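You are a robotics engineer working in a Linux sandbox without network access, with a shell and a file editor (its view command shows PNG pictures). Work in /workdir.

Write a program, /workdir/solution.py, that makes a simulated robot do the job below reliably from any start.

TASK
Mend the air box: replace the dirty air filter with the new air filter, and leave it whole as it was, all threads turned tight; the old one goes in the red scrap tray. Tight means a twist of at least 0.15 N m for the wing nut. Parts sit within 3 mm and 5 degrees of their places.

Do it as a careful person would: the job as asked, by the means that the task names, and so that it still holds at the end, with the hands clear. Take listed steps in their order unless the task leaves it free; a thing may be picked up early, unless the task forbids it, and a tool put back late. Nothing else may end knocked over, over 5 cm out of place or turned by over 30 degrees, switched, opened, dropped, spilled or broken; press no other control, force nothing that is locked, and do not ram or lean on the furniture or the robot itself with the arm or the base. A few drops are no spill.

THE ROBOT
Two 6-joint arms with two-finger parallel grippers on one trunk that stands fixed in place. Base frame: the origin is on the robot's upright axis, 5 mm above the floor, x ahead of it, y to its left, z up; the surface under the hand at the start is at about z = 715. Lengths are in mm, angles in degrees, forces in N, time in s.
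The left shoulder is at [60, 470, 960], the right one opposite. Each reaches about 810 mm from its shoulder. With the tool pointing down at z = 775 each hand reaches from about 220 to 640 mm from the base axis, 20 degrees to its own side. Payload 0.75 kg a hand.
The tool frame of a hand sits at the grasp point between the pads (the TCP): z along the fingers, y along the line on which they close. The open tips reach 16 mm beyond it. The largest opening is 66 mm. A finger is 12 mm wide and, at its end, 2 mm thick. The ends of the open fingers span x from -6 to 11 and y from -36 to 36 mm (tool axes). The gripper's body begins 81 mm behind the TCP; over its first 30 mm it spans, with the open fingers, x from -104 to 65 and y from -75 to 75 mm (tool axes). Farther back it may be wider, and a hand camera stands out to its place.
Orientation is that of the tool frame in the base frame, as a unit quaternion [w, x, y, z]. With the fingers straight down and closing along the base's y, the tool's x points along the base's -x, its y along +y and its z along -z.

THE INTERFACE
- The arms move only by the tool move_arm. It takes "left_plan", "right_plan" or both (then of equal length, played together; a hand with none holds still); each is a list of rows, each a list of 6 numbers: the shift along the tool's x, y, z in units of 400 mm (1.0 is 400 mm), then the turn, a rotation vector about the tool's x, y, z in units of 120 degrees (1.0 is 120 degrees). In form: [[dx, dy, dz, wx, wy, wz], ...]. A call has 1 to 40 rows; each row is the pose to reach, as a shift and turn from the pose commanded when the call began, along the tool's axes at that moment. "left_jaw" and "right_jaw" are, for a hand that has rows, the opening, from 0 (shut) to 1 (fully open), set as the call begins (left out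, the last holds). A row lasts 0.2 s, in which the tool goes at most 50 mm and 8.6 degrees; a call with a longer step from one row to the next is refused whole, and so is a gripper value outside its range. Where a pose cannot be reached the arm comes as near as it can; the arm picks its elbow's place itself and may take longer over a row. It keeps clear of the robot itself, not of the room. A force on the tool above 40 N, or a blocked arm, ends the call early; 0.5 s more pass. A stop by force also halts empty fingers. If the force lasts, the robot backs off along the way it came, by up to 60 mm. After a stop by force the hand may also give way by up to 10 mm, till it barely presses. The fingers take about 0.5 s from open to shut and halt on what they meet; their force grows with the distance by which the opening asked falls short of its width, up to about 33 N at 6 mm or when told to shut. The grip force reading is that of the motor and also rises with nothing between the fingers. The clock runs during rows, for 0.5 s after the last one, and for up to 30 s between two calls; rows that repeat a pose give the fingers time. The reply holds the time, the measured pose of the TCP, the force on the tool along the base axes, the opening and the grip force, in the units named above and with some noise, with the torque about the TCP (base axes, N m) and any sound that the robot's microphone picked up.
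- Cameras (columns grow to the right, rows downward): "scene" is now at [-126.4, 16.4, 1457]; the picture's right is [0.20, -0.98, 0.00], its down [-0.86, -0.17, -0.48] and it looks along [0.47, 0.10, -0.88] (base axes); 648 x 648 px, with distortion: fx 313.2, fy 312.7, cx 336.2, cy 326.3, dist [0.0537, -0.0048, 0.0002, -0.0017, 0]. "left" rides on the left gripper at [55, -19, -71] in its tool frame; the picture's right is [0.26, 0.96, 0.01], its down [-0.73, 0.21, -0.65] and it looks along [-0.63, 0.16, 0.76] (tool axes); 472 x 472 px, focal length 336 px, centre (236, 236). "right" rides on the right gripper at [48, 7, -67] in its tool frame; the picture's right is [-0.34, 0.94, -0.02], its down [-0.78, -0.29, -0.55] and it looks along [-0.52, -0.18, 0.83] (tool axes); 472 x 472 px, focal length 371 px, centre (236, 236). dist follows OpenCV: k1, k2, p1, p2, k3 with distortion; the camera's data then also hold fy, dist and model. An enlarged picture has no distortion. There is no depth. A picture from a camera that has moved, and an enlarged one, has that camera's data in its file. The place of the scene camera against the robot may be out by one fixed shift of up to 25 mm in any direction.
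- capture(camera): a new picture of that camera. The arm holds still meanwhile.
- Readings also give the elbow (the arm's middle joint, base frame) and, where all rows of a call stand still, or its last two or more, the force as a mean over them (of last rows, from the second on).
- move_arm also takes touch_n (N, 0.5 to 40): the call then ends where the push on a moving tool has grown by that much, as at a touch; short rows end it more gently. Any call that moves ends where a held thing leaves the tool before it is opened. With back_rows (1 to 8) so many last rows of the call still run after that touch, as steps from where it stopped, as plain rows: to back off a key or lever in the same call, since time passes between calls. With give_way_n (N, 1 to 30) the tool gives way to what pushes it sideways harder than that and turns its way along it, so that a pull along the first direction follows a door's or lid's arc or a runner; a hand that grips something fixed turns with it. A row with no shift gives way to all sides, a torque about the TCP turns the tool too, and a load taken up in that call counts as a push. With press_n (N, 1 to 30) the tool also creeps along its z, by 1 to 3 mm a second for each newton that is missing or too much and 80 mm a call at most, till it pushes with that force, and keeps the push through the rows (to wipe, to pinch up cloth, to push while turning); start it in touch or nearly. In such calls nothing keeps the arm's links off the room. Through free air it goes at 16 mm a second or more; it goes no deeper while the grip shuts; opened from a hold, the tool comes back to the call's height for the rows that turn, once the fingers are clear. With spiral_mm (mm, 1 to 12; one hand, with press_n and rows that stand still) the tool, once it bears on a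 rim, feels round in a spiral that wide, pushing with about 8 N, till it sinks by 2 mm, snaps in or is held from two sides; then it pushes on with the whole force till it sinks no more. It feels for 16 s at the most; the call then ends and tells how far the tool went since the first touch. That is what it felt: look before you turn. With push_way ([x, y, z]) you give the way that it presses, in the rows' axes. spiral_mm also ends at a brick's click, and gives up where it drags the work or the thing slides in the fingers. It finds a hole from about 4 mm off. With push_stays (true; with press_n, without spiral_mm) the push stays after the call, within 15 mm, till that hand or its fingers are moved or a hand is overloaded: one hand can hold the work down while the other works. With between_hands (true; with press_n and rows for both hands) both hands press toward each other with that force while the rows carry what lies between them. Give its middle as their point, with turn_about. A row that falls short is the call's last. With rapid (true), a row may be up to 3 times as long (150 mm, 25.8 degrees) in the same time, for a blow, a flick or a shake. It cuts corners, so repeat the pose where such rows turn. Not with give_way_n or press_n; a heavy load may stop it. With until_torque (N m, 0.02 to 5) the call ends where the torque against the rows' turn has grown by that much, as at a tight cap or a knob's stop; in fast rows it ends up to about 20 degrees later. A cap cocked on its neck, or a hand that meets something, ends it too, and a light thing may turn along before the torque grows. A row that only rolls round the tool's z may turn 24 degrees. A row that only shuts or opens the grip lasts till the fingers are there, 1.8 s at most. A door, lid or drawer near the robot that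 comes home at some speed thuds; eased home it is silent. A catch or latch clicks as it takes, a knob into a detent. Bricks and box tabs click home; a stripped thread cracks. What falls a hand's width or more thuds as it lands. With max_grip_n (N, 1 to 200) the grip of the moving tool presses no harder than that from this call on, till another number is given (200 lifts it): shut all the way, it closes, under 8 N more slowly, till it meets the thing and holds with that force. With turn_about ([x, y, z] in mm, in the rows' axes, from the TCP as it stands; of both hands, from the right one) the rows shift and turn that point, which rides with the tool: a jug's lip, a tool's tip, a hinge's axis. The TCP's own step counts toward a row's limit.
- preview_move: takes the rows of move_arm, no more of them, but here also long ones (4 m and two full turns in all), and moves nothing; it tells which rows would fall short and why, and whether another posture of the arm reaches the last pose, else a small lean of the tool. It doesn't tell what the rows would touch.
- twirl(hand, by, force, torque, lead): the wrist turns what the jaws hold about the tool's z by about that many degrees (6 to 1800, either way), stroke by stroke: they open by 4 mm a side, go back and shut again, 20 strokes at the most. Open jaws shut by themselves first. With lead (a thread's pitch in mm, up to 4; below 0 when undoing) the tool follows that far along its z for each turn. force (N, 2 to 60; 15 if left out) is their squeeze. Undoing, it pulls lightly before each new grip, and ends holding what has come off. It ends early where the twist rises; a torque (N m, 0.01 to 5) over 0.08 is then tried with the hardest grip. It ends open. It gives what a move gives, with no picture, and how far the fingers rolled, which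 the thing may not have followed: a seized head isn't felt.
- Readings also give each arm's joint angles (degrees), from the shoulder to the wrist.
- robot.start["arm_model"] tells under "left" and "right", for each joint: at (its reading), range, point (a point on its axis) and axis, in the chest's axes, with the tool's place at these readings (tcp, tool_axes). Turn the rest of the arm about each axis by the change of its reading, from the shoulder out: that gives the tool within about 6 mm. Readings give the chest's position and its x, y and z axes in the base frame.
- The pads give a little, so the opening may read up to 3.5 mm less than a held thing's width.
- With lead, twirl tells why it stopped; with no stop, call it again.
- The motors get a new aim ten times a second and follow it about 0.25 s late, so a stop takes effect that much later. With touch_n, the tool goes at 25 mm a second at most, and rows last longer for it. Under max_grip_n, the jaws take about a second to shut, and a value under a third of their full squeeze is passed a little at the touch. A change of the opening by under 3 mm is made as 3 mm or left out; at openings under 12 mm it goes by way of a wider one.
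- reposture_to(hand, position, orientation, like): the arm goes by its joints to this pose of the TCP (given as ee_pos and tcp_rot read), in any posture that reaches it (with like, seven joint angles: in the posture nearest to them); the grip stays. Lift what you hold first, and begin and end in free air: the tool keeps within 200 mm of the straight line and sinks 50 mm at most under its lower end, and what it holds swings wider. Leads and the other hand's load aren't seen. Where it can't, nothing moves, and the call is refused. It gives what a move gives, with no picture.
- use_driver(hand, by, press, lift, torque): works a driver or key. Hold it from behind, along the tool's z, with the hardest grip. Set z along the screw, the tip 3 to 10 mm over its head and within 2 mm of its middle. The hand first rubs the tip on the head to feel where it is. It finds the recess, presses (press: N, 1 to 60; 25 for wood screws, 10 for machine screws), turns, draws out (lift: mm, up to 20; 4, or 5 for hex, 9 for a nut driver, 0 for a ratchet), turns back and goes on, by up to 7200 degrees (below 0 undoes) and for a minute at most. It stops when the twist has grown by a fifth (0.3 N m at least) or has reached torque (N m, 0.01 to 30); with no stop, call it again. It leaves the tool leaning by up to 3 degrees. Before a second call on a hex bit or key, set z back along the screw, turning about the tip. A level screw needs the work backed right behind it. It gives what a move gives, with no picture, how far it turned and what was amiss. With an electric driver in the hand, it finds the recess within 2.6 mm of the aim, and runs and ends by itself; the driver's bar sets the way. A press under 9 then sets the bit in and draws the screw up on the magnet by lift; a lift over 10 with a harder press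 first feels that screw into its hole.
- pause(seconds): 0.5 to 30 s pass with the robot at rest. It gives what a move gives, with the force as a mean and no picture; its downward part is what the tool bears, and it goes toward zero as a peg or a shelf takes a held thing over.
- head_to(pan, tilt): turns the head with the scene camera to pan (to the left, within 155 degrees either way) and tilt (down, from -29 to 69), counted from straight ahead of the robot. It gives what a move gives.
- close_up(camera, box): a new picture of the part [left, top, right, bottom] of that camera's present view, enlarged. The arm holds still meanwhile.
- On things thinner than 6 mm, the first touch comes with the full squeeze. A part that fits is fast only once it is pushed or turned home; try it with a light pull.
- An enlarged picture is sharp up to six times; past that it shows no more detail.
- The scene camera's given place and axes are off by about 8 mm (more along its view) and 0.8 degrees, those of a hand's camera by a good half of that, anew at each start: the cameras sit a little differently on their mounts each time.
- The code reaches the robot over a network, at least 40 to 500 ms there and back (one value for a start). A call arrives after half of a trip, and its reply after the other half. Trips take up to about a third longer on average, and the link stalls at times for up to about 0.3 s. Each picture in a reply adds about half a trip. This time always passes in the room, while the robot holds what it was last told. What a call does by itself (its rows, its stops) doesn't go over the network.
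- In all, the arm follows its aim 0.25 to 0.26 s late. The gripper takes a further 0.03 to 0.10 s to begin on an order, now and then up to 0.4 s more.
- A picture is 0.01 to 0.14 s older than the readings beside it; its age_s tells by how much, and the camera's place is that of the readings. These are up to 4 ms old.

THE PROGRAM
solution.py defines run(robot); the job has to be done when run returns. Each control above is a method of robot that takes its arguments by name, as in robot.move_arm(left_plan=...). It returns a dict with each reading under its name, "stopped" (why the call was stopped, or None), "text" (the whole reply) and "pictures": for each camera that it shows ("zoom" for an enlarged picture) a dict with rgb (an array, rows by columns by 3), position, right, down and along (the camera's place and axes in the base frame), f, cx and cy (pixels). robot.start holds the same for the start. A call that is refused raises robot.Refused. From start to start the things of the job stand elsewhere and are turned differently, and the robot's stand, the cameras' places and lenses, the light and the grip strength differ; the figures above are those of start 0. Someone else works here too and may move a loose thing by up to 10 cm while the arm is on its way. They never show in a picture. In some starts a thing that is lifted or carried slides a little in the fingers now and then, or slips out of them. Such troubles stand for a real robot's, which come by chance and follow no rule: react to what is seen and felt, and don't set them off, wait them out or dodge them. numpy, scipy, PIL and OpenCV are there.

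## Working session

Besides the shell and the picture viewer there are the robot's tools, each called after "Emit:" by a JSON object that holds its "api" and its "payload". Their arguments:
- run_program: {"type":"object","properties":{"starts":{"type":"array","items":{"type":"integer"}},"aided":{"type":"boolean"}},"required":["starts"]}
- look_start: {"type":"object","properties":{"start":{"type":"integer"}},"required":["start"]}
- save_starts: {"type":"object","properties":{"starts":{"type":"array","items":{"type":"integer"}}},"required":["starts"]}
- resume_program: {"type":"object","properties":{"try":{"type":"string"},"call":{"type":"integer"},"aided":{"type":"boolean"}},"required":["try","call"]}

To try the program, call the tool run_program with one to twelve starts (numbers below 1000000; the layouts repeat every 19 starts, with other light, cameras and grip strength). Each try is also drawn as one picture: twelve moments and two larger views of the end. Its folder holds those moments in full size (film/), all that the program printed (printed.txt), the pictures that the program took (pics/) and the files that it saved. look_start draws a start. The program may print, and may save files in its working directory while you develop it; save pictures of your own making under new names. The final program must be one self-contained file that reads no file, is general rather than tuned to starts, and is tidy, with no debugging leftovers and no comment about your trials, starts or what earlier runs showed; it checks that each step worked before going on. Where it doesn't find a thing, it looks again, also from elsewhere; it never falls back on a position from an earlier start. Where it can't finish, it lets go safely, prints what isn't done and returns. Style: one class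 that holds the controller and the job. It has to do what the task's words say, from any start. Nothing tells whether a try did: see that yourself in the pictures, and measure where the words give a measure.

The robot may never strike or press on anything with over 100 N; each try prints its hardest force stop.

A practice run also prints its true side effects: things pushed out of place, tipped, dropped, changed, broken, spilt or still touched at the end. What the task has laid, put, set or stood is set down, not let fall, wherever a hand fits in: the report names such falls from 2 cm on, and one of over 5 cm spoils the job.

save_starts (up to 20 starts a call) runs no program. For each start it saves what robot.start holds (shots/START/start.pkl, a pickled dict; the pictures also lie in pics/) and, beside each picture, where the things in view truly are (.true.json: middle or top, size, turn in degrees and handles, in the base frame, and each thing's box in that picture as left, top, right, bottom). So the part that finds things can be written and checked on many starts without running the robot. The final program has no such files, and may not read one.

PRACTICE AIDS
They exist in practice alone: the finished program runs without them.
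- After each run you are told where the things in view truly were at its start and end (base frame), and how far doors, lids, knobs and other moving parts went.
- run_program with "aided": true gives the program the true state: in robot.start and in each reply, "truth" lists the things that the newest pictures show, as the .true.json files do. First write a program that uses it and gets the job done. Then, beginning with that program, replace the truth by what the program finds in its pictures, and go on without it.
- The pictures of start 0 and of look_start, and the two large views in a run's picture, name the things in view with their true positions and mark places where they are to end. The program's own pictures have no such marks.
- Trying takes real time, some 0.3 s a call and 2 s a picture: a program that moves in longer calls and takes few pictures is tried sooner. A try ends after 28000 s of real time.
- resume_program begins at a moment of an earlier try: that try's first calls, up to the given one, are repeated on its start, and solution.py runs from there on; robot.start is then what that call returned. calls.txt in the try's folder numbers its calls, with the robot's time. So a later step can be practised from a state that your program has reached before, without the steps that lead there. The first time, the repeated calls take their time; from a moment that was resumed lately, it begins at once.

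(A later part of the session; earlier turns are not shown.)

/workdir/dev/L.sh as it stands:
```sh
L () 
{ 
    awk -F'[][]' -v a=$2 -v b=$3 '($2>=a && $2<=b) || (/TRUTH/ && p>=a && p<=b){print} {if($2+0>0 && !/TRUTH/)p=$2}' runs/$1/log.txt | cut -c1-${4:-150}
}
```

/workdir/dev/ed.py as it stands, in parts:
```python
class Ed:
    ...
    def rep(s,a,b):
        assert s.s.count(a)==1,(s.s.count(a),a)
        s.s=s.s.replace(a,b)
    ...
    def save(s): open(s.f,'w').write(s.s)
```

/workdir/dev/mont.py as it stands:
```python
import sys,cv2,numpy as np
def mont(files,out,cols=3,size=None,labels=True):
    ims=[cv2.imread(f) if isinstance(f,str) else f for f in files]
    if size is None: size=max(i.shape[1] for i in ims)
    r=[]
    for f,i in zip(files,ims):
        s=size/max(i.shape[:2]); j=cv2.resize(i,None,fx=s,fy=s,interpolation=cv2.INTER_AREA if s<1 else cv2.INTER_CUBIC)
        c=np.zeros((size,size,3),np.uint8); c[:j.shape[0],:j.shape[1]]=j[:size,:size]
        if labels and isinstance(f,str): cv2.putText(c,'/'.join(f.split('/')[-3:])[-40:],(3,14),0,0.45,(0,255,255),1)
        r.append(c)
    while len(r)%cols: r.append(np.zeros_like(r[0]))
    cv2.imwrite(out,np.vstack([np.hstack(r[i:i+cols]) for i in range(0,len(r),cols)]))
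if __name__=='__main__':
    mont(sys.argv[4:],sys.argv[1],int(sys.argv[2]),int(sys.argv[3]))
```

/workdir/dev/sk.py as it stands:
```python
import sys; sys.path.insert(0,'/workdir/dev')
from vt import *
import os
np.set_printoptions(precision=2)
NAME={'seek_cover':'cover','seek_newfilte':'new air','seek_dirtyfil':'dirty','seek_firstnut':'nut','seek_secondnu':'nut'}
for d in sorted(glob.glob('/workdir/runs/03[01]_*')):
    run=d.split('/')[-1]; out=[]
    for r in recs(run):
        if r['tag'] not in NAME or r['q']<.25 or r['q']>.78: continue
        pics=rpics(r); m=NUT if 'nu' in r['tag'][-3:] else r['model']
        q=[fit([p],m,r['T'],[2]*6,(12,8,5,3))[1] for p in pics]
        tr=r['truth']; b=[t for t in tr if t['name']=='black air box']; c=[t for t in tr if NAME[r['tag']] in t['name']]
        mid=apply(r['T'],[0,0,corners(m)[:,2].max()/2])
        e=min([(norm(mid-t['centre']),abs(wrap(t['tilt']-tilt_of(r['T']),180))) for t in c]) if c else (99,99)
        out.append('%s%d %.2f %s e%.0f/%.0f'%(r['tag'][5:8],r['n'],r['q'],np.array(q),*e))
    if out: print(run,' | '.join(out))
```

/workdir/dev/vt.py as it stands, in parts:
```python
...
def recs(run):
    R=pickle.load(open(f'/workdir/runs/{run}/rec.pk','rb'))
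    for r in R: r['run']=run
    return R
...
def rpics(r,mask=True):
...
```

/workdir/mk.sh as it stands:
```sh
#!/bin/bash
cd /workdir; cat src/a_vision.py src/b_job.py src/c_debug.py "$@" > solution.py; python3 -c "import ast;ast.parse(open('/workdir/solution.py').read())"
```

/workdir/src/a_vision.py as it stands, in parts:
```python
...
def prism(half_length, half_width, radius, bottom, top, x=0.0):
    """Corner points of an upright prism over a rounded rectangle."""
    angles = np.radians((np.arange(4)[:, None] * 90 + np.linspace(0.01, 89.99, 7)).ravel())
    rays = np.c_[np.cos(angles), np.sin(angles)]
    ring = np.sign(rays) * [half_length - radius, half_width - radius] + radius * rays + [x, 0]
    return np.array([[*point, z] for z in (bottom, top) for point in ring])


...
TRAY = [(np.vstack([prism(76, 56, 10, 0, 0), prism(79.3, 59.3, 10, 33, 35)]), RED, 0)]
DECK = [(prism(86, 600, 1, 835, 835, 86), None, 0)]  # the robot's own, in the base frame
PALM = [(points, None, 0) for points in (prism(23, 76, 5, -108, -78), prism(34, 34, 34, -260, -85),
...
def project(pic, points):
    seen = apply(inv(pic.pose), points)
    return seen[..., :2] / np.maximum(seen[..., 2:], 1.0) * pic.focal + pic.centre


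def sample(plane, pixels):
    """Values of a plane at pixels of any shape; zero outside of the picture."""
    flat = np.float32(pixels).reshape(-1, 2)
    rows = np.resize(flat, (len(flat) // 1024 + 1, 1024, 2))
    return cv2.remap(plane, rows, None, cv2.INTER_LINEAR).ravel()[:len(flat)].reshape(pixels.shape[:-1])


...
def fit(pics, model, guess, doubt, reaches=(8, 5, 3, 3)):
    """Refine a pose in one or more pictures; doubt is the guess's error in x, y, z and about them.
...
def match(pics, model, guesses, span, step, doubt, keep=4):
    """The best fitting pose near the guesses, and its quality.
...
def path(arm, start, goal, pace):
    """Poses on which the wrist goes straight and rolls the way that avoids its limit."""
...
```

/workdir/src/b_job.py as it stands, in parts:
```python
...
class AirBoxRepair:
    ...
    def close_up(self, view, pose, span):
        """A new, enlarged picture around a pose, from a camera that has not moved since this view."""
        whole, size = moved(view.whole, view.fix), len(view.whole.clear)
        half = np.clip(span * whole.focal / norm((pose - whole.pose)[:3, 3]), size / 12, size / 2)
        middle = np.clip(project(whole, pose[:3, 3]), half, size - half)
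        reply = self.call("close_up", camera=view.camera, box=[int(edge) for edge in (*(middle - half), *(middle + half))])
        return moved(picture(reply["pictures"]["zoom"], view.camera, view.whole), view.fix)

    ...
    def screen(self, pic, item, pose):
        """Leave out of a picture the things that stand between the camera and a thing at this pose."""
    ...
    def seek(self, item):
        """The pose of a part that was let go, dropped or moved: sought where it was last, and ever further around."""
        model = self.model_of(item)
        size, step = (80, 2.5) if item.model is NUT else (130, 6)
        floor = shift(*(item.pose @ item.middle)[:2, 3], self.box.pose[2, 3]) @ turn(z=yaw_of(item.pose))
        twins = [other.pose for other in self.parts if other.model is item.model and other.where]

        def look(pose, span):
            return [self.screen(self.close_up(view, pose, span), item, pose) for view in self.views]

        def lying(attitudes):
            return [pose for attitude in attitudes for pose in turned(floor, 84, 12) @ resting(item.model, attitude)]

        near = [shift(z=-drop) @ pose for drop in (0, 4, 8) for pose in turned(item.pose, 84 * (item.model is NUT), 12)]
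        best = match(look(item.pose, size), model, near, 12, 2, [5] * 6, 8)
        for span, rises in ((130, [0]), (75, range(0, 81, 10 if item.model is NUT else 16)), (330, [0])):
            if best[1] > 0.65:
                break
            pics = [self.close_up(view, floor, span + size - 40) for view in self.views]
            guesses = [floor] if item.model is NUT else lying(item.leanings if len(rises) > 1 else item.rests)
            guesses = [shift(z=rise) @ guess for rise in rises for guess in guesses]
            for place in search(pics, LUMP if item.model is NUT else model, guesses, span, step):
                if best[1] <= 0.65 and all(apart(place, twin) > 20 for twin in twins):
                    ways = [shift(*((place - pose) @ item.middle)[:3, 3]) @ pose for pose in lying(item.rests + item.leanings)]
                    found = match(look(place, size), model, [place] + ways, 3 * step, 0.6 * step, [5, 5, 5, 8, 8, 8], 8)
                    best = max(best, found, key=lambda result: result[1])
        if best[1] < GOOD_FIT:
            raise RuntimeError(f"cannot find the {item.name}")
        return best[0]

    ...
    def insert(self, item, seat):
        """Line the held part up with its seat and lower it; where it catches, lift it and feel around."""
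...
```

```bash
cd /workdir && . dev/L.sh; ls runs | tail -14; grep -n "registered\|seek\|find " runs/031_*start33/log.txt | cut -c1-170 | sed -n 1,100p; cat dev/vt.py
```

```text
030_start35
030_start37
031_start19
031_start29
031_start30
031_start31
031_start33
031_start34
031_start36
031_start39
031_start41
031_start42
031_start54
031_start56
143:[369]   #62 registered_ s q 0.67 [288.8 -22.3 711.1 86.6 0.5] chg [4.5 -1.5 -3.3 -0.5 -0.1 -0.6] 
144:[370]   #63 registered_ s q 0.62 [287.6 -22 713.7 86.8 0.2] chg [0.5 0.3 -0.8 0 -0.2 0.2] 
145:[371]   #64 registered_ l q 0.88 [285.8 -16.4 718 85.1 2.2] chg [-1.3 5.6 3.5 0.1 -2.2 -1.6] 
146:[372]   #65 registered_ l q 0.89 [286.4 -15.1 719.8 85.2 2.3] chg [-0.7 6.9 5.3 0.1 -2.3 -1.6] 
147:[373]   #66 registered_ r q 0.79 [269.9 -1.6 723.7 88 1.8] chg [-17.3 20.4 9.2 1 1.5 1.2] 
148:[374]   #67 registered_ r q 0.78 [287.4 -17.7 710.9 86.6 1.1] chg [0.2 4.2 -3.6 -0.8 0.9 -0.2] 
160:[410] find dirty filter left t 573.1
161:[416]   #73 registered_ s q 0.64 [288.3 -22.3 712.2 86.6 0.4] chg [1.1 -0.3 -2.3 -0.4 0.1 -0.1] 
162:[417]   #74 registered_ s q 0.62 [287 -22 714.5 86.7 0] chg [-0.1 0.3 0.1 0 0 0.1] 
163:[418]   #75 registered_ l q 0.88 [286.2 -15.9 717.7 85.2 2.2] chg [-0.9 6 3.3 0.1 -2.2 -1.6] 
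164:[419]   #76 registered_ l q 0.87 [286.3 -15.2 719.7 85.2 2.2] chg [-0.7 6.7 5.2 0.1 -2.2 -1.6] 
165:[420]   #77 registered_ r q 0.75 [287.5 -20.9 713.3 86.7 0.5] chg [0.5 1 -1.2 -0.3 -0.3 0] 
166:[421]   #78 registered_ r q 0.76 [286.9 -21.8 714.5 86.8 0] chg [-0.1 0.2 0 0 0 0] 
167:[424]   #79 seek_dirtyfil slr q 0.91 [298.6 218.1 719.2 115.4 0.4] chg [5.3 -9.6 0.1 -0.1 0.7 -0.4] 
168:[424]   find tray [240.4 2.1 -9.2 28.7 0.4] true [240.2 2.6 -10 29 0]
171:[425]   #80 registered_ s q 0.66 [288.3 -22.3 712.2 86.6 0.4] chg [1.3 -0.3 -2.3 -0.4 0.1 -0.2] 
172:[426]   #81 registered_ s q 0.62 [287 -22 714.4 86.8 0] chg [-0.1 0.3 0 0 0 0.2] 
173:[427]   #82 registered_ l q 0.88 [287.3 -23.1 713.4 86.8 0.1] chg [0.3 -1.1 -1 0 -0.1 0] 
174:[428]   #83 registered_ l q 0.87 [286.9 -22 714.5 86.7 0] chg [-0.1 -0.1 0.1 0 0 0] 
175:[429]   #84 registered_ r q 0.76 [287.3 -20.8 713.5 86.7 0.4] chg [0.3 1.1 -1 -0.3 -0.3 0] 
176:[430]   #85 registered_ r q 0.76 [286.9 -21.8 714.5 86.8 0] chg [-0.1 0.1 0.1 0 0 0] 
208:[497] find new filter right t 680.9
209:[503]   #106 registered_ s q 0.64 [288.2 -22.3 712.3 86.6 0.4] chg [1.2 -0.3 -2.2 -0.4 0.1 -0.2] 
210:[504]   #107 registered_ s q 0.58 [287.1 -22 714.4 86.8 0] chg [0 0.3 0 0 0 0.2] 
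211:[505]   #108 registered_ l q 0.80 [287.2 -23.1 713.5 86.8 0.1] chg [0.1 -1.2 -0.9 -0.1 -0.1 0] 
212:[506]   #109 registered_ l q 0.82 [287 -21.9 714.6 86.8 0] chg [-0.2 0.1 0.1 0 0 0] 
213:[507]   #110 registered_ r q 0.74 [270.1 -1.5 723.6 87.9 1.8] chg [-17 20.4 9.1 1 1.5 1.2] 
214:[508]   #111 registered_ r q 0.73 [287.3 -17.7 710.8 86.6 1.1] chg [0.2 4.2 -3.7 -0.7 0.9 -0.2] 
215:[511]   #112 seek_newfilte slr q 0.79 [287.5 -21.6 729 87.6 0.6] chg [-0.1 -0.5 -1.2 -0.1 -0.2 0.6] 
216:[511]   find box [0.4 -0.3 0.5 0.8 0.6] true [0.9 1.1 0 1 0]
219:[512]   #113 registered_ s q 0.67 [288.2 -22.2 712.3 86.6 0.4] chg [1.1 -0.3 -2.2 -0.4 0.1 -0.2] 
220:[513]   #114 registered_ s q 0.62 [287.1 -22 714.4 86.8 0] chg [0 0.2 0 0 0 0.2] 
221:[514]   #115 registered_ l q 0.88 [287.4 -23.1 713.5 86.8 0] chg [0.3 -1.2 -1 0 0 0] 
222:[515]   #116 registered_ l q 0.89 [287 -21.9 714.5 86.8 0] chg [-0.2 0 0.1 0 0 0] 
223:[516]   #117 registered_ r q 0.81 [287.5 -20.5 713.2 86.8 0.3] chg [0.4 1.5 -1.3 -0.2 -0.2 0] 
224:[517]   #118 registered_ r q 0.79 [286.9 -22 714.4 86.8 0] chg [-0.2 0 0 0 0 0] 
259:[577] find cover right t 781.7
260:[582]   #142 registered_ s q 0.67 [274.7 -21.8 712.5 88.2 0.9] chg [-12.4 0.1 -1.9 -0.9 0.2 1.4] 
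261:[583]   #143 registered_ s q 0.46 [273.5 -21.3 715.3 87.3 0.4] chg [-0.2 0.5 0.8 -0.3 0.2 -0.9] 
262:[584]   #144 registered_ l q 0.75 [286.9 -21.6 714.6 86.7 0.2] chg [13 -0.3 0.2 0.2 0.1 -0.7] 
263:[585]   #145 registered_ l q 0.73 [273.8 -20.8 715.2 85.7 0.4] chg [-0.2 0.5 0.7 0.1 0.3 -1.6] 
264:[586]   #146 registered_ r q 0.68 [268.9 -5.3 726.8 88.2 2.3] chg [-5.1 16 12.3 0.5 2.3 0.9] 
265:[587]   #147 registered_ r q 0.64 [274.7 -17.5 711.3 87.5 2] chg [0.8 3.8 -3.1 -1.4 1.4 0.1] 
266:[590]   #148 seek_cover slr q 0.52 [274.6 -18.5 752.1 87.5 1.2] chg [-13 3.7 -4.5 0.5 -0.3 1.2] 
267:[596]   #149 seek_cover slr q 0.10 [215.6 -64.7 715.1 97.6 0.8] chg [-0.3 -0.1 0.7 0.4 0.7 -0.8] 4s
268:[599]   #150 seek_cover slr q 0.12 [214.4 -22.3 715.8 98 1.4] chg [-1.4 0.4 1.4 1.1 0.8 -0.3] 4s
269:[602]   #151 seek_cover slr q 0.14 [213.6 -22.9 715.3 37.2 1.6] chg [-2.2 -0.3 0.9 0.8 1.4 -1.1] 3s
270:[605]   #152 seek_cover slr q 0.17 [204.6 -79 718 100.7 24.3] chg [-11.2 -8.4 3.5 -24.5 5.2 -47.6] 4s
271:[611]   #153 seek_cover slr q 0.53 [273.5 -21.1 753.5 87.2 1.3] chg [-18.5 2.1 -6.2 1.5 19.2 0.9] 3s
272:[614]   #154 seek_cover slr q 0.53 [274.1 -21.6 753 87.1 0.6] chg [-1.1 17.2 -2.8 17.6 -0.5 0.6] 3s
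273:[617]   #155 seek_cover slr q 0.57 [273.7 -21.4 753 87.1 1.1] chg [14 2.7 -6.8 0.7 -17 -11.2] 4s
274:[620]   #156 seek_cover slr q 0.55 [274.1 -21.6 752.9 87.1 0.7] chg [-2.4 -9.1 -2.9 -18.4 1.6 0.8] 3s
275:[626]   #157 seek_cover slr q 0.23 [270.5 168.8 713.7 -0.7 2.2] chg [0.7 -0.5 -0.8 -1.5 -1.6 -3] 3s
276:[629]   #158 seek_cover slr q 0.22 [237.7 167.4 718 145.5 26.2] chg [-26.1 -8 3.5 -6.9 25.3 -9.6] 3s
277:[632]   #159 seek_cover slr q 0.24 [261 174.2 718.8 175.6 2.4] chg [-2.8 -1.1 4.3 2 2.2 125.3] 3s
278:[635]   #160 seek_cover slr q 0.16 [263.8 170.2 713.3 110.3 0.3] chg [-0.1 0.8 -1.1 -0.3 0.2 -0.1] 3s
279:[635]   find box [-0.1 0.2 -1.5 -0.2 1.1] true [0.9 1.1 -0.4 0 0]
283:[636]   #161 registered_ s q 0.79 [287.9 -22.6 712.3 86.6 0.3] chg [14 -1.3 -2.1 -0.3 -0.2 -0.8] 
284:[637]   #162 registered_ s q 0.77 [287.5 -21.8 713.5 86.7 0.4] chg [0.7 0.8 -0.9 0.2 -0.3 0.2] 
285:[638]   #163 registered_ l q 0.82 [274.5 -24.5 711.7 87.3 0.6] chg [-12.6 -2.7 -2.8 -0.5 0.4 0.5] 
286:[639]   #164 registered_ l q 0.83 [286.9 -25 712 88.1 0.7] chg [-0.1 -3.2 -2.4 -0.7 0 1.4] 
287:[640]   #165 registered_ r q 0.80 [274.3 -20.2 713.8 87.3 1.1] chg [-12.8 1.6 -0.6 1 -0.2 0.6] 
288:[641]   #166 registered_ r q 0.77 [286.8 -22.4 714.4 86.4 1.1] chg [-0.2 -0.6 -0.1 0.8 -0.8 -0.3] 
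383:[809] find first wing nut left t 1134.5
384:[814]   #218 registered_ s q 0.77 [287.2 -21.9 712.9 86.9 0.4] chg [6.1 -9.2 0.8 -0.4 0.1 -0.2] 
385:[815]   #219 registered_ s q 0.75 [286.4 -21.2 714.4 87.1 0.1] chg [-1.2 0.7 2.3 0 0.1 0.1] 
386:[816]   #220 registered_ l q 0.82 [285 -16.6 717.3 85.3 2.3] chg [-2.6 4.6 5.2 -0.5 -2.2 -1.8] 
387:[817]   #221 registered_ l q 0.80 [286.5 -16.1 716.1 85.3 2] chg [-1.1 5.1 4 -0.3 -2 -1.7] 
388:[818]   #222 registered_ r q 0.79 [287 -18.7 713.4 87.1 0.4] chg [-0.5 2.5 1.3 0.3 -0.3 0.1] 
389:[819]   #223 registered_ r q 0.74 [287.3 -22.5 712.3 87 0.2] chg [-0.3 -1.3 0.2 -0.2 -0.1 -0.1] 
390:[822]   #224 seek_firstnut slr q 0.96 [291.1 42.5 792.6 119.2 0.5] chg [6.9 -8.7 -5.4 0.5 0 -20.5] 
391:[822]   find box [-0.2 -0.2 -5.4 32.1 0.5] true [0.1 0.4 -5.9 32 0]
395:[823]   #225 registered_ s q 0.78 [288.2 -21.9 710.9 86.9 0.4] chg [0.7 -0.7 -1.2 -0.4 0 -0.2] 
396:[824]   #226 registered_ s q 0.77 [287.4 -21.1 712.4 87.1 0.1] chg [-0.2 0.7 0.3 0.1 0 0.2] 
397:[825]   #227 registered_ l q 0.83 [287.9 -20.3 712.8 87.1 0.3] chg [0.4 0.8 0.7 0.1 -0.3 0] 
398:[826]   #228 registered_ l q 0.83 [287.1 -20.9 712.2 87.1 0.1] chg [-0.4 0.3 0.2 0.1 0 0] 
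399:[827]   #229 registered_ r q 0.78 [287.9 -19.4 711.3 87.1 0.3] chg [0.4 1.7 -0.8 0.2 -0.2 0] 
400:[828]   #230 registered_ r q 0.75 [287.3 -21.6 711.7 87 0.1] chg [-0.2 -0.5 -0.4 -0.1 0 0] 
486:[1003] find second wing nut right t 1422.8
487:[1009]   #274 registered_ s q 0.77 [287.4 -22.8 710.8 86.2 0.5] chg [3.2 -2.9 -3.4 -0.5 0 -0.3] 
488:[1010]   #275 registered_ s q 0.73 [287.2 -22 711.6 86.4 0.1] chg [1.5 0.7 -2.6 0 -0.1 0.2] 
489:[1011]   #276 registered_ l q 0.84 [287.3 -21.6 712.5 86.5 0.4] chg [1.4 0.5 -1.6 0 -0.4 0.1] 
490:[1012]   #277 registered_ l q 0.85 [285.4 -22.8 713.4 86.3 0.1] chg [-0.4 -0.8 -0.7 -0.1 0 -0.1] 
491:[1013]   #278 registered_ r q 0.75 [268.7 -1.5 724.6 87.5 2.1] chg [-17.2 20.5 10.4 1.7 1.3 1.1] 
492:[1014]   #279 registered_ r q 0.71 [286 -19.1 710.5 86.2 0.8] chg [0.2 2.9 -3.7 -0.6 0.5 -0.3] 
493:[1017]   #280 seek_secondnu slr q 0.96 [282.4 -86.4 794.5 177.2 0.4] chg [2.1 -2.6 -5.6 0.4 -0.1 -19.8] 
494:[1017]   find box [-0.5 -0.5 -5.6 90.8 0.4] true [-0.1 -0.4 -5.9 -89 0]
import sys,pickle,json,glob,time; sys.path[:0]=['/workdir/dev','/workdir/src']
from a_vision import *
from mont import mont
np.set_printoptions(precision=2,suppress=True,linewidth=200)
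def draw(pic,model,T,k=1,gamma=0.6,im=None,col=(0,255,0)):
    if im is None: im=cv2.resize((255*(pic.rgb[...,::-1]/255.)**gamma).astype(np.uint8),None,fx=k,fy=k,interpolation=cv2.INTER_CUBIC)
    P,uv,n,c=traced(pic,model,T)
    for u in (uv+.5)*k-.5:
        if abs(u).max()<5000: cv2.circle(im,tuple(np.round(u*16).astype(int)),14,col,-1,cv2.LINE_AA,4)
    return im
def load(f):
    d=pickle.load(open(f,'rb')); p=picture(d['pic']); p.rgb=d['pic']['rgb']; p.st=d['state']; return p
def truth(st,name):
    return [shift(*t['centre'][:2],t['foot_top_z'][0])@turn(z=t['yaw']) for t in (st['truth'] if isinstance(st,dict) else st) if t['name']==name]
def v6(T): return np.r_[T[:3,3],turn_of(T)]
def crop(im,u,h):
    return cv2.getRectSubPix(im,(2*h,2*h),(float(round(u[0])),float(round(u[1]))))
def fmask(p,h='left'):
    w=p.st[h+'_opening']/2
    for sg in (1,-1):
        P=[[x,sg*(w+y),z] for z,xs,ys in ((17,(-1,11),(-.5,3)),(-40,(-20,24),(-.5,30))) for x in xs for y in ys]+[[-30,sg*(w+y),-62] for y in (-.5,60)]
        cv2.fillConvexPoly(p.clear,cv2.convexHull(project(p,apply(p.st['tool'],P)).astype(np.int32)),0)
def shot(s):
    st=pickle.load(open(f'/workdir/shots/{s}/start.pkl','rb')); d=dict(st['pictures']['scene']); j=json.load(open(f'/workdir/shots/{s}/pics/000_scene.json'))
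    K=np.array([[d['f'],0,d['cx']],[0,j.get('fy',d['f']),d['cy']],[0,0,1]]); K2=K.copy(); K2[1,1]=d['f']
    d['rgb']=cv2.undistort(d['rgb'],K,np.array(j.get('dist',[0.]*5)),None,K2); p=picture(d,'scene'); p.rgb=d['rgb']; p.st=st
    t=json.load(open(f'/workdir/shots/{s}/pics/000_scene.true.json')); p.tr=t if isinstance(t,list) else t.get('things',t)
    return p
def recs(run):
    R=pickle.load(open(f'/workdir/runs/{run}/rec.pk','rb'))
    for r in R: r['run']=run
    return R
def recpic(r):
    cs=[int(l.split()[0]) for l in open(f"/workdir/runs/{r['run']}/calls.txt") if 'capture' in l or 'close_up' in l]
    fs=sorted([x for x in glob.glob(f"/workdir/runs/{r['run']}/pics/*.png") if '/000_' not in x],key=lambda x:int(x.split('/')[-1].split('_')[0]))
    f=fs[r['idx']] if 'idx' in r else fs[cs.index(r['call'])]
    rgb=cv2.imread(f)[...,::-1].copy()
    p=picture(dict(rgb=rgb,right=[1,0,0],down=[0,1,0],along=[0,0,1],position=[0,0,0],f=r['f'],cx=0,cy=0),'x'); p.rgb=rgb
    p.pose=r['cam']; p.centre=r['c']; p.clear=np.float32(np.unpackbits(r['clear'])[:p.clear.size].reshape(p.clear.shape)); return p
_FS={}
def rpics(r,mask=True):
    if r['run'] not in _FS: _FS[r['run']]=sorted([x for x in glob.glob(f"/workdir/runs/{r['run']}/pics/*.png") if '/000_' not in x],key=lambda x:int(x.split('/')[-1].split('_')[0]))
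    out=[]
    for d in r['pics']:
        rgb=cv2.imread(_FS[r['run']][d['idx']])[...,::-1].copy()
        p=picture(dict(rgb=rgb,right=[1,0,0],down=[0,1,0],along=[0,0,1],position=[0,0,0],f=d['f'],cx=0,cy=0),'x'); p.rgb=rgb
        p.pose=d['cam']; p.centre=d['c']
        if mask: p.clear=np.float32(np.unpackbits(d['clear'])[:p.clear.size].reshape(p.clear.shape))
        out.append(p)
    return out
```

```bash
cd /workdir && python3 dev/mont.py pics/m.png 2 600 runs/031_start33/142_*.jpg runs/031_start33/143_*.jpg runs/031_start33/114_*.jpg runs/031_start33/162_*.jpg
```

```text
(no output)
```

View /workdir/pics/m.png

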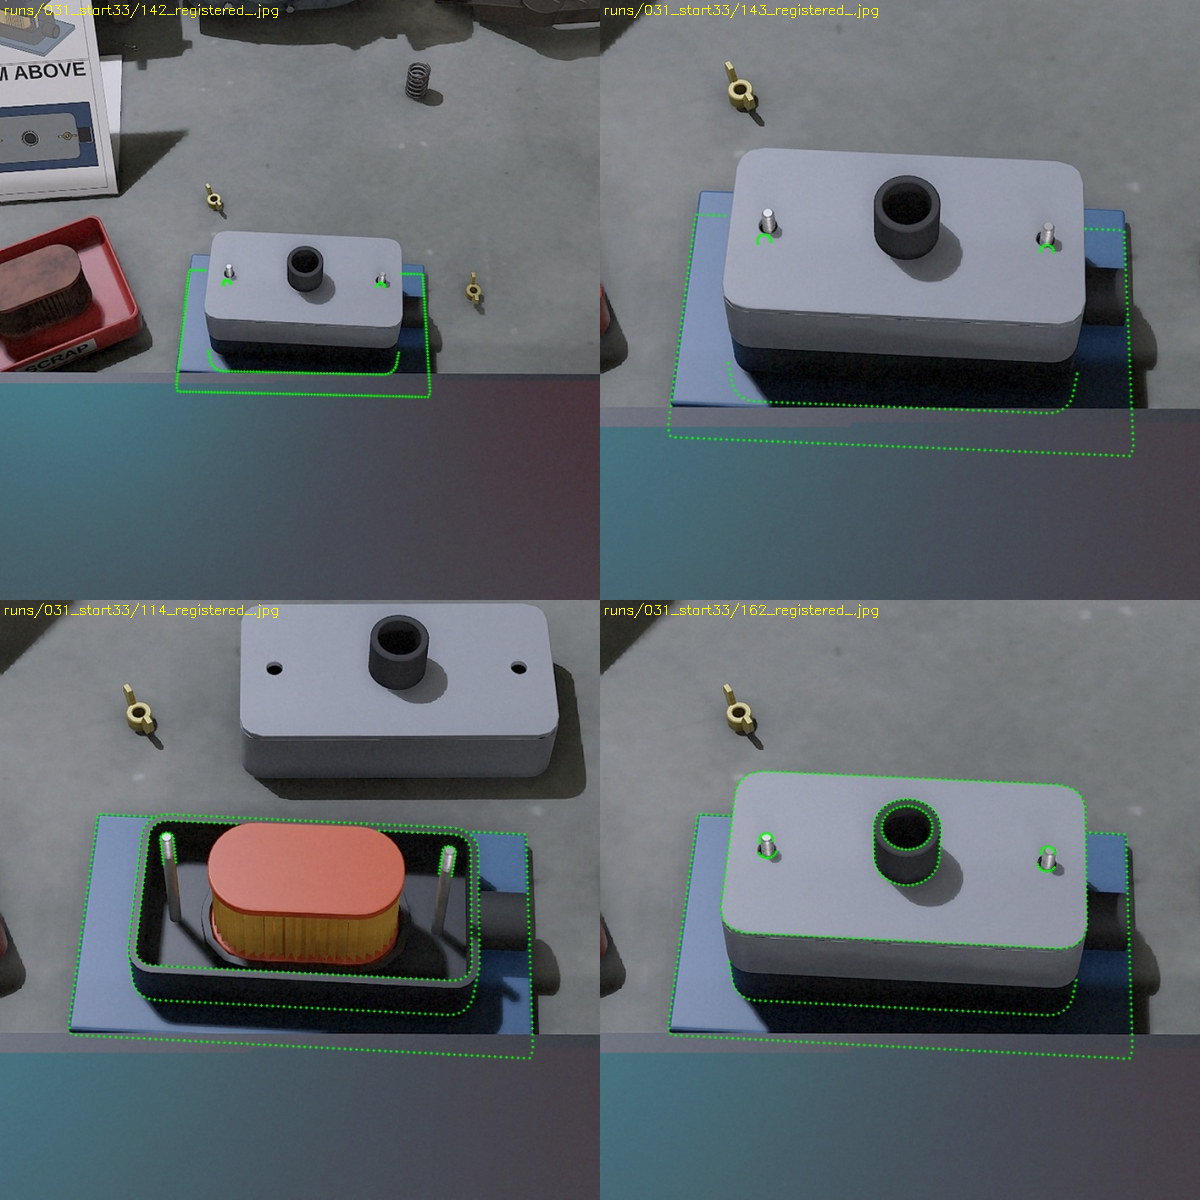

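```bash
cd /workdir && timeout 550 python3 dev/sk.py 2>&1 | cut -c1-420
```

```text
030_start21 new114 0.73 [0.82 0.82 0.84] e7/1
030_start26 dir101 0.43 [0.59 0.61 0.37] e5/6 | dir102 0.67 [0.96 0.7  0.92] e2/3 | new147 0.77 [0.69 0.97 0.94] e3/1 | cov180 0.71 [0.94 0.91 0.93] e3/1
030_start28 new124 0.73 [0.75 0.73 0.77] e5/1
030_start37 cov156 0.69 [0.96 0.93 0.92] e2/1
031_start19 dir73 0.74 [0.96 0.25 0.92] e11/1 | cov148 0.64 [0.96 0.87 0.91] e11/0 | cov153 0.64 [0.96 0.88 0.92] e10/0 | cov154 0.59 [0.96 0.88 0.92] e10/1 | cov155 0.60 [0.96 0.88 0.92] e10/1 | cov156 0.59 [0.96 0.87 0.93] e10/1
031_start33 cov148 0.52 [0.21 0.9  0.92] e9/1 | cov153 0.53 [0.23 0.91 0.91] e11/1 | cov154 0.53 [0.22 0.91 0.92] e11/1 | cov155 0.57 [0.24 0.91 0.92] e11/1 | cov156 0.55 [0.21 0.91 0.91] e11/1
031_start34 dir81 0.75 [0.83 0.76 0.83] e1/2
031_start36 new90 0.61 [0.97 0.97 0.97] e7/0 | new91 0.60 [0.97 0.98 0.92] e5/2 | new92 0.61 [0.96 0.98 0.87] e5/2 | new93 0.62 [0.97 0.98 0.96] e5/2 | new94 0.62 [0.97 0.97 0.9 ] e5/2 | new95 0.60 [0.97 0.98 0.89] e5/2 | new96 0.60 [0.96 0.97 0.94] e5/2 | new97 0.61 [0.96 0.97 0.87] e5/2 | new98 0.63 [0.97 0.97 0.92] e5/2 | new99 0.61 [0.97 0.98 0.91] e5/2 | new100 0.61 [0.96 0.97 0.83] e5/2 | new101 0.61 [0.97 0.98
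031_start39 dir75 0.77 [0.97 0.93 0.89] e11/1
031_start41 cov169 0.66 [0.95 0.91 0.92] e3/0
031_start42 new96 0.25 [0.07 0.82 0.02] e19/3 | new101 0.75 [0.94 0.97 0.95] e3/2
031_start56 cov161 0.67 [0.96 0.89 0.9 ] e3/1
```

```bash
cd /workdir && cat > dev/deck.py <<'E'
import sys; sys.path.insert(0,'/workdir/dev')
from vt import *
ims=[]
for d in sorted(glob.glob('/workdir/runs/03[01]_*')):
    run=d.split('/')[-1]
    R=[r for r in recs(run) if r['tag']=='registered_']
    if not R: continue
    r=R[0]; p=rpics(r)[0]
    # column profile at the box's y on the plane z=835
    y=r['T'][1,3]*0.8
    xs=np.arange(150,210,0.5); P=np.array([[[x,y+dy,835] for dy in np.arange(-30,30,.5)] for x in xs]); uv=project(p,P)
    im=np.dstack([sample(np.float32(p.rgb[...,c]),uv) for c in (2,1,0)]); m=sample(p.clear,uv)
    im=(255*(im/255)**.6).astype(np.uint8); im[:,:20][m[:,:20]<.5]=(0,0,255)
    cv2.putText(im,run[-2:],(30,110),0,.5,(0,255,0)); ims.append(cv2.copyMakeBorder(im,2,2,2,2,0))
while len(ims)%7: ims.append(ims[0]*0)
cv2.imwrite('/workdir/pics/m.png',np.vstack([np.hstack(ims[i:i+7]) for i in range(0,len(ims),7)]))
E
python3 dev/deck.py
```

```text
(no output)
```

View /workdir/pics/m.png

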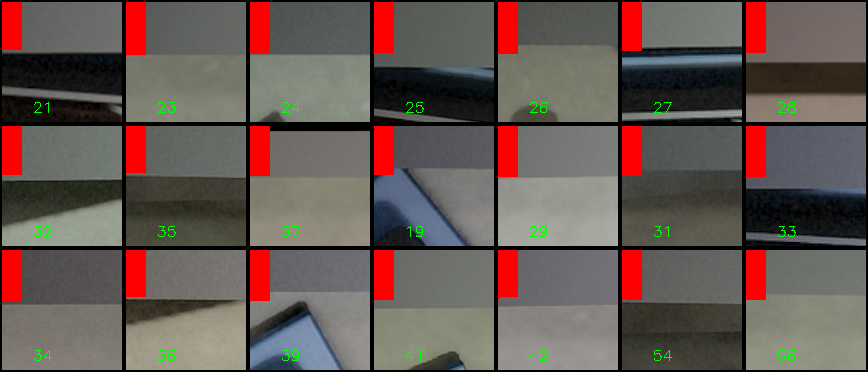

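```bash
cd /workdir && cat > /tmp/e.py <<'E'
import sys; sys.path.insert(0,'/workdir/dev')
from ed import Ed
e=Ed('a_vision.py')
e.rep("DECK = [(prism(86, 600, 1, 835, 835, 86), None, 0)]","DECK = [(prism(90.5, 600, 1, 835, 835, 90.5), None, 0)]")
e.save()
e=Ed('b_job.py')
e.rep('''        def look(pose, span):
            return [self.screen(self.close_up(view, pose, span), item, pose) for view in self.views]
''','''        def examine(place, *searching):
            """The best pose at a place. The views may disagree a little, so each also judges it alone."""
            pics = [self.screen(self.close_up(view, place, size), item, place) for view in self.views]
            pose, quality = match(pics, model, *searching, 8)
            return pose, max(quality, np.median([fit([pic], model, pose, [2] * 6, (12, 8, 5, 3))[1] for pic in pics]) - 0.12)
''')
e.rep("best = match(look(item.pose, size), model, near, 12, 2, [5] * 6, 8)","best = examine(item.pose, near, 12, 2, [5] * 6)")
e.rep("found = match(look(place, size), model, [place] + ways, 3 * step, 0.6 * step, [5, 5, 5, 8, 8, 8], 8)","found = examine(place, [place] + ways, 3 * step, 0.6 * step, [5, 5, 5, 8, 8, 8])")
e.save()
E
python3 /tmp/e.py && ./mk.sh && cp -r src src_032 && sed -i 's/0\[12\]\*/0[123]*/' dev/off2.py
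```

```text
(no output)
```

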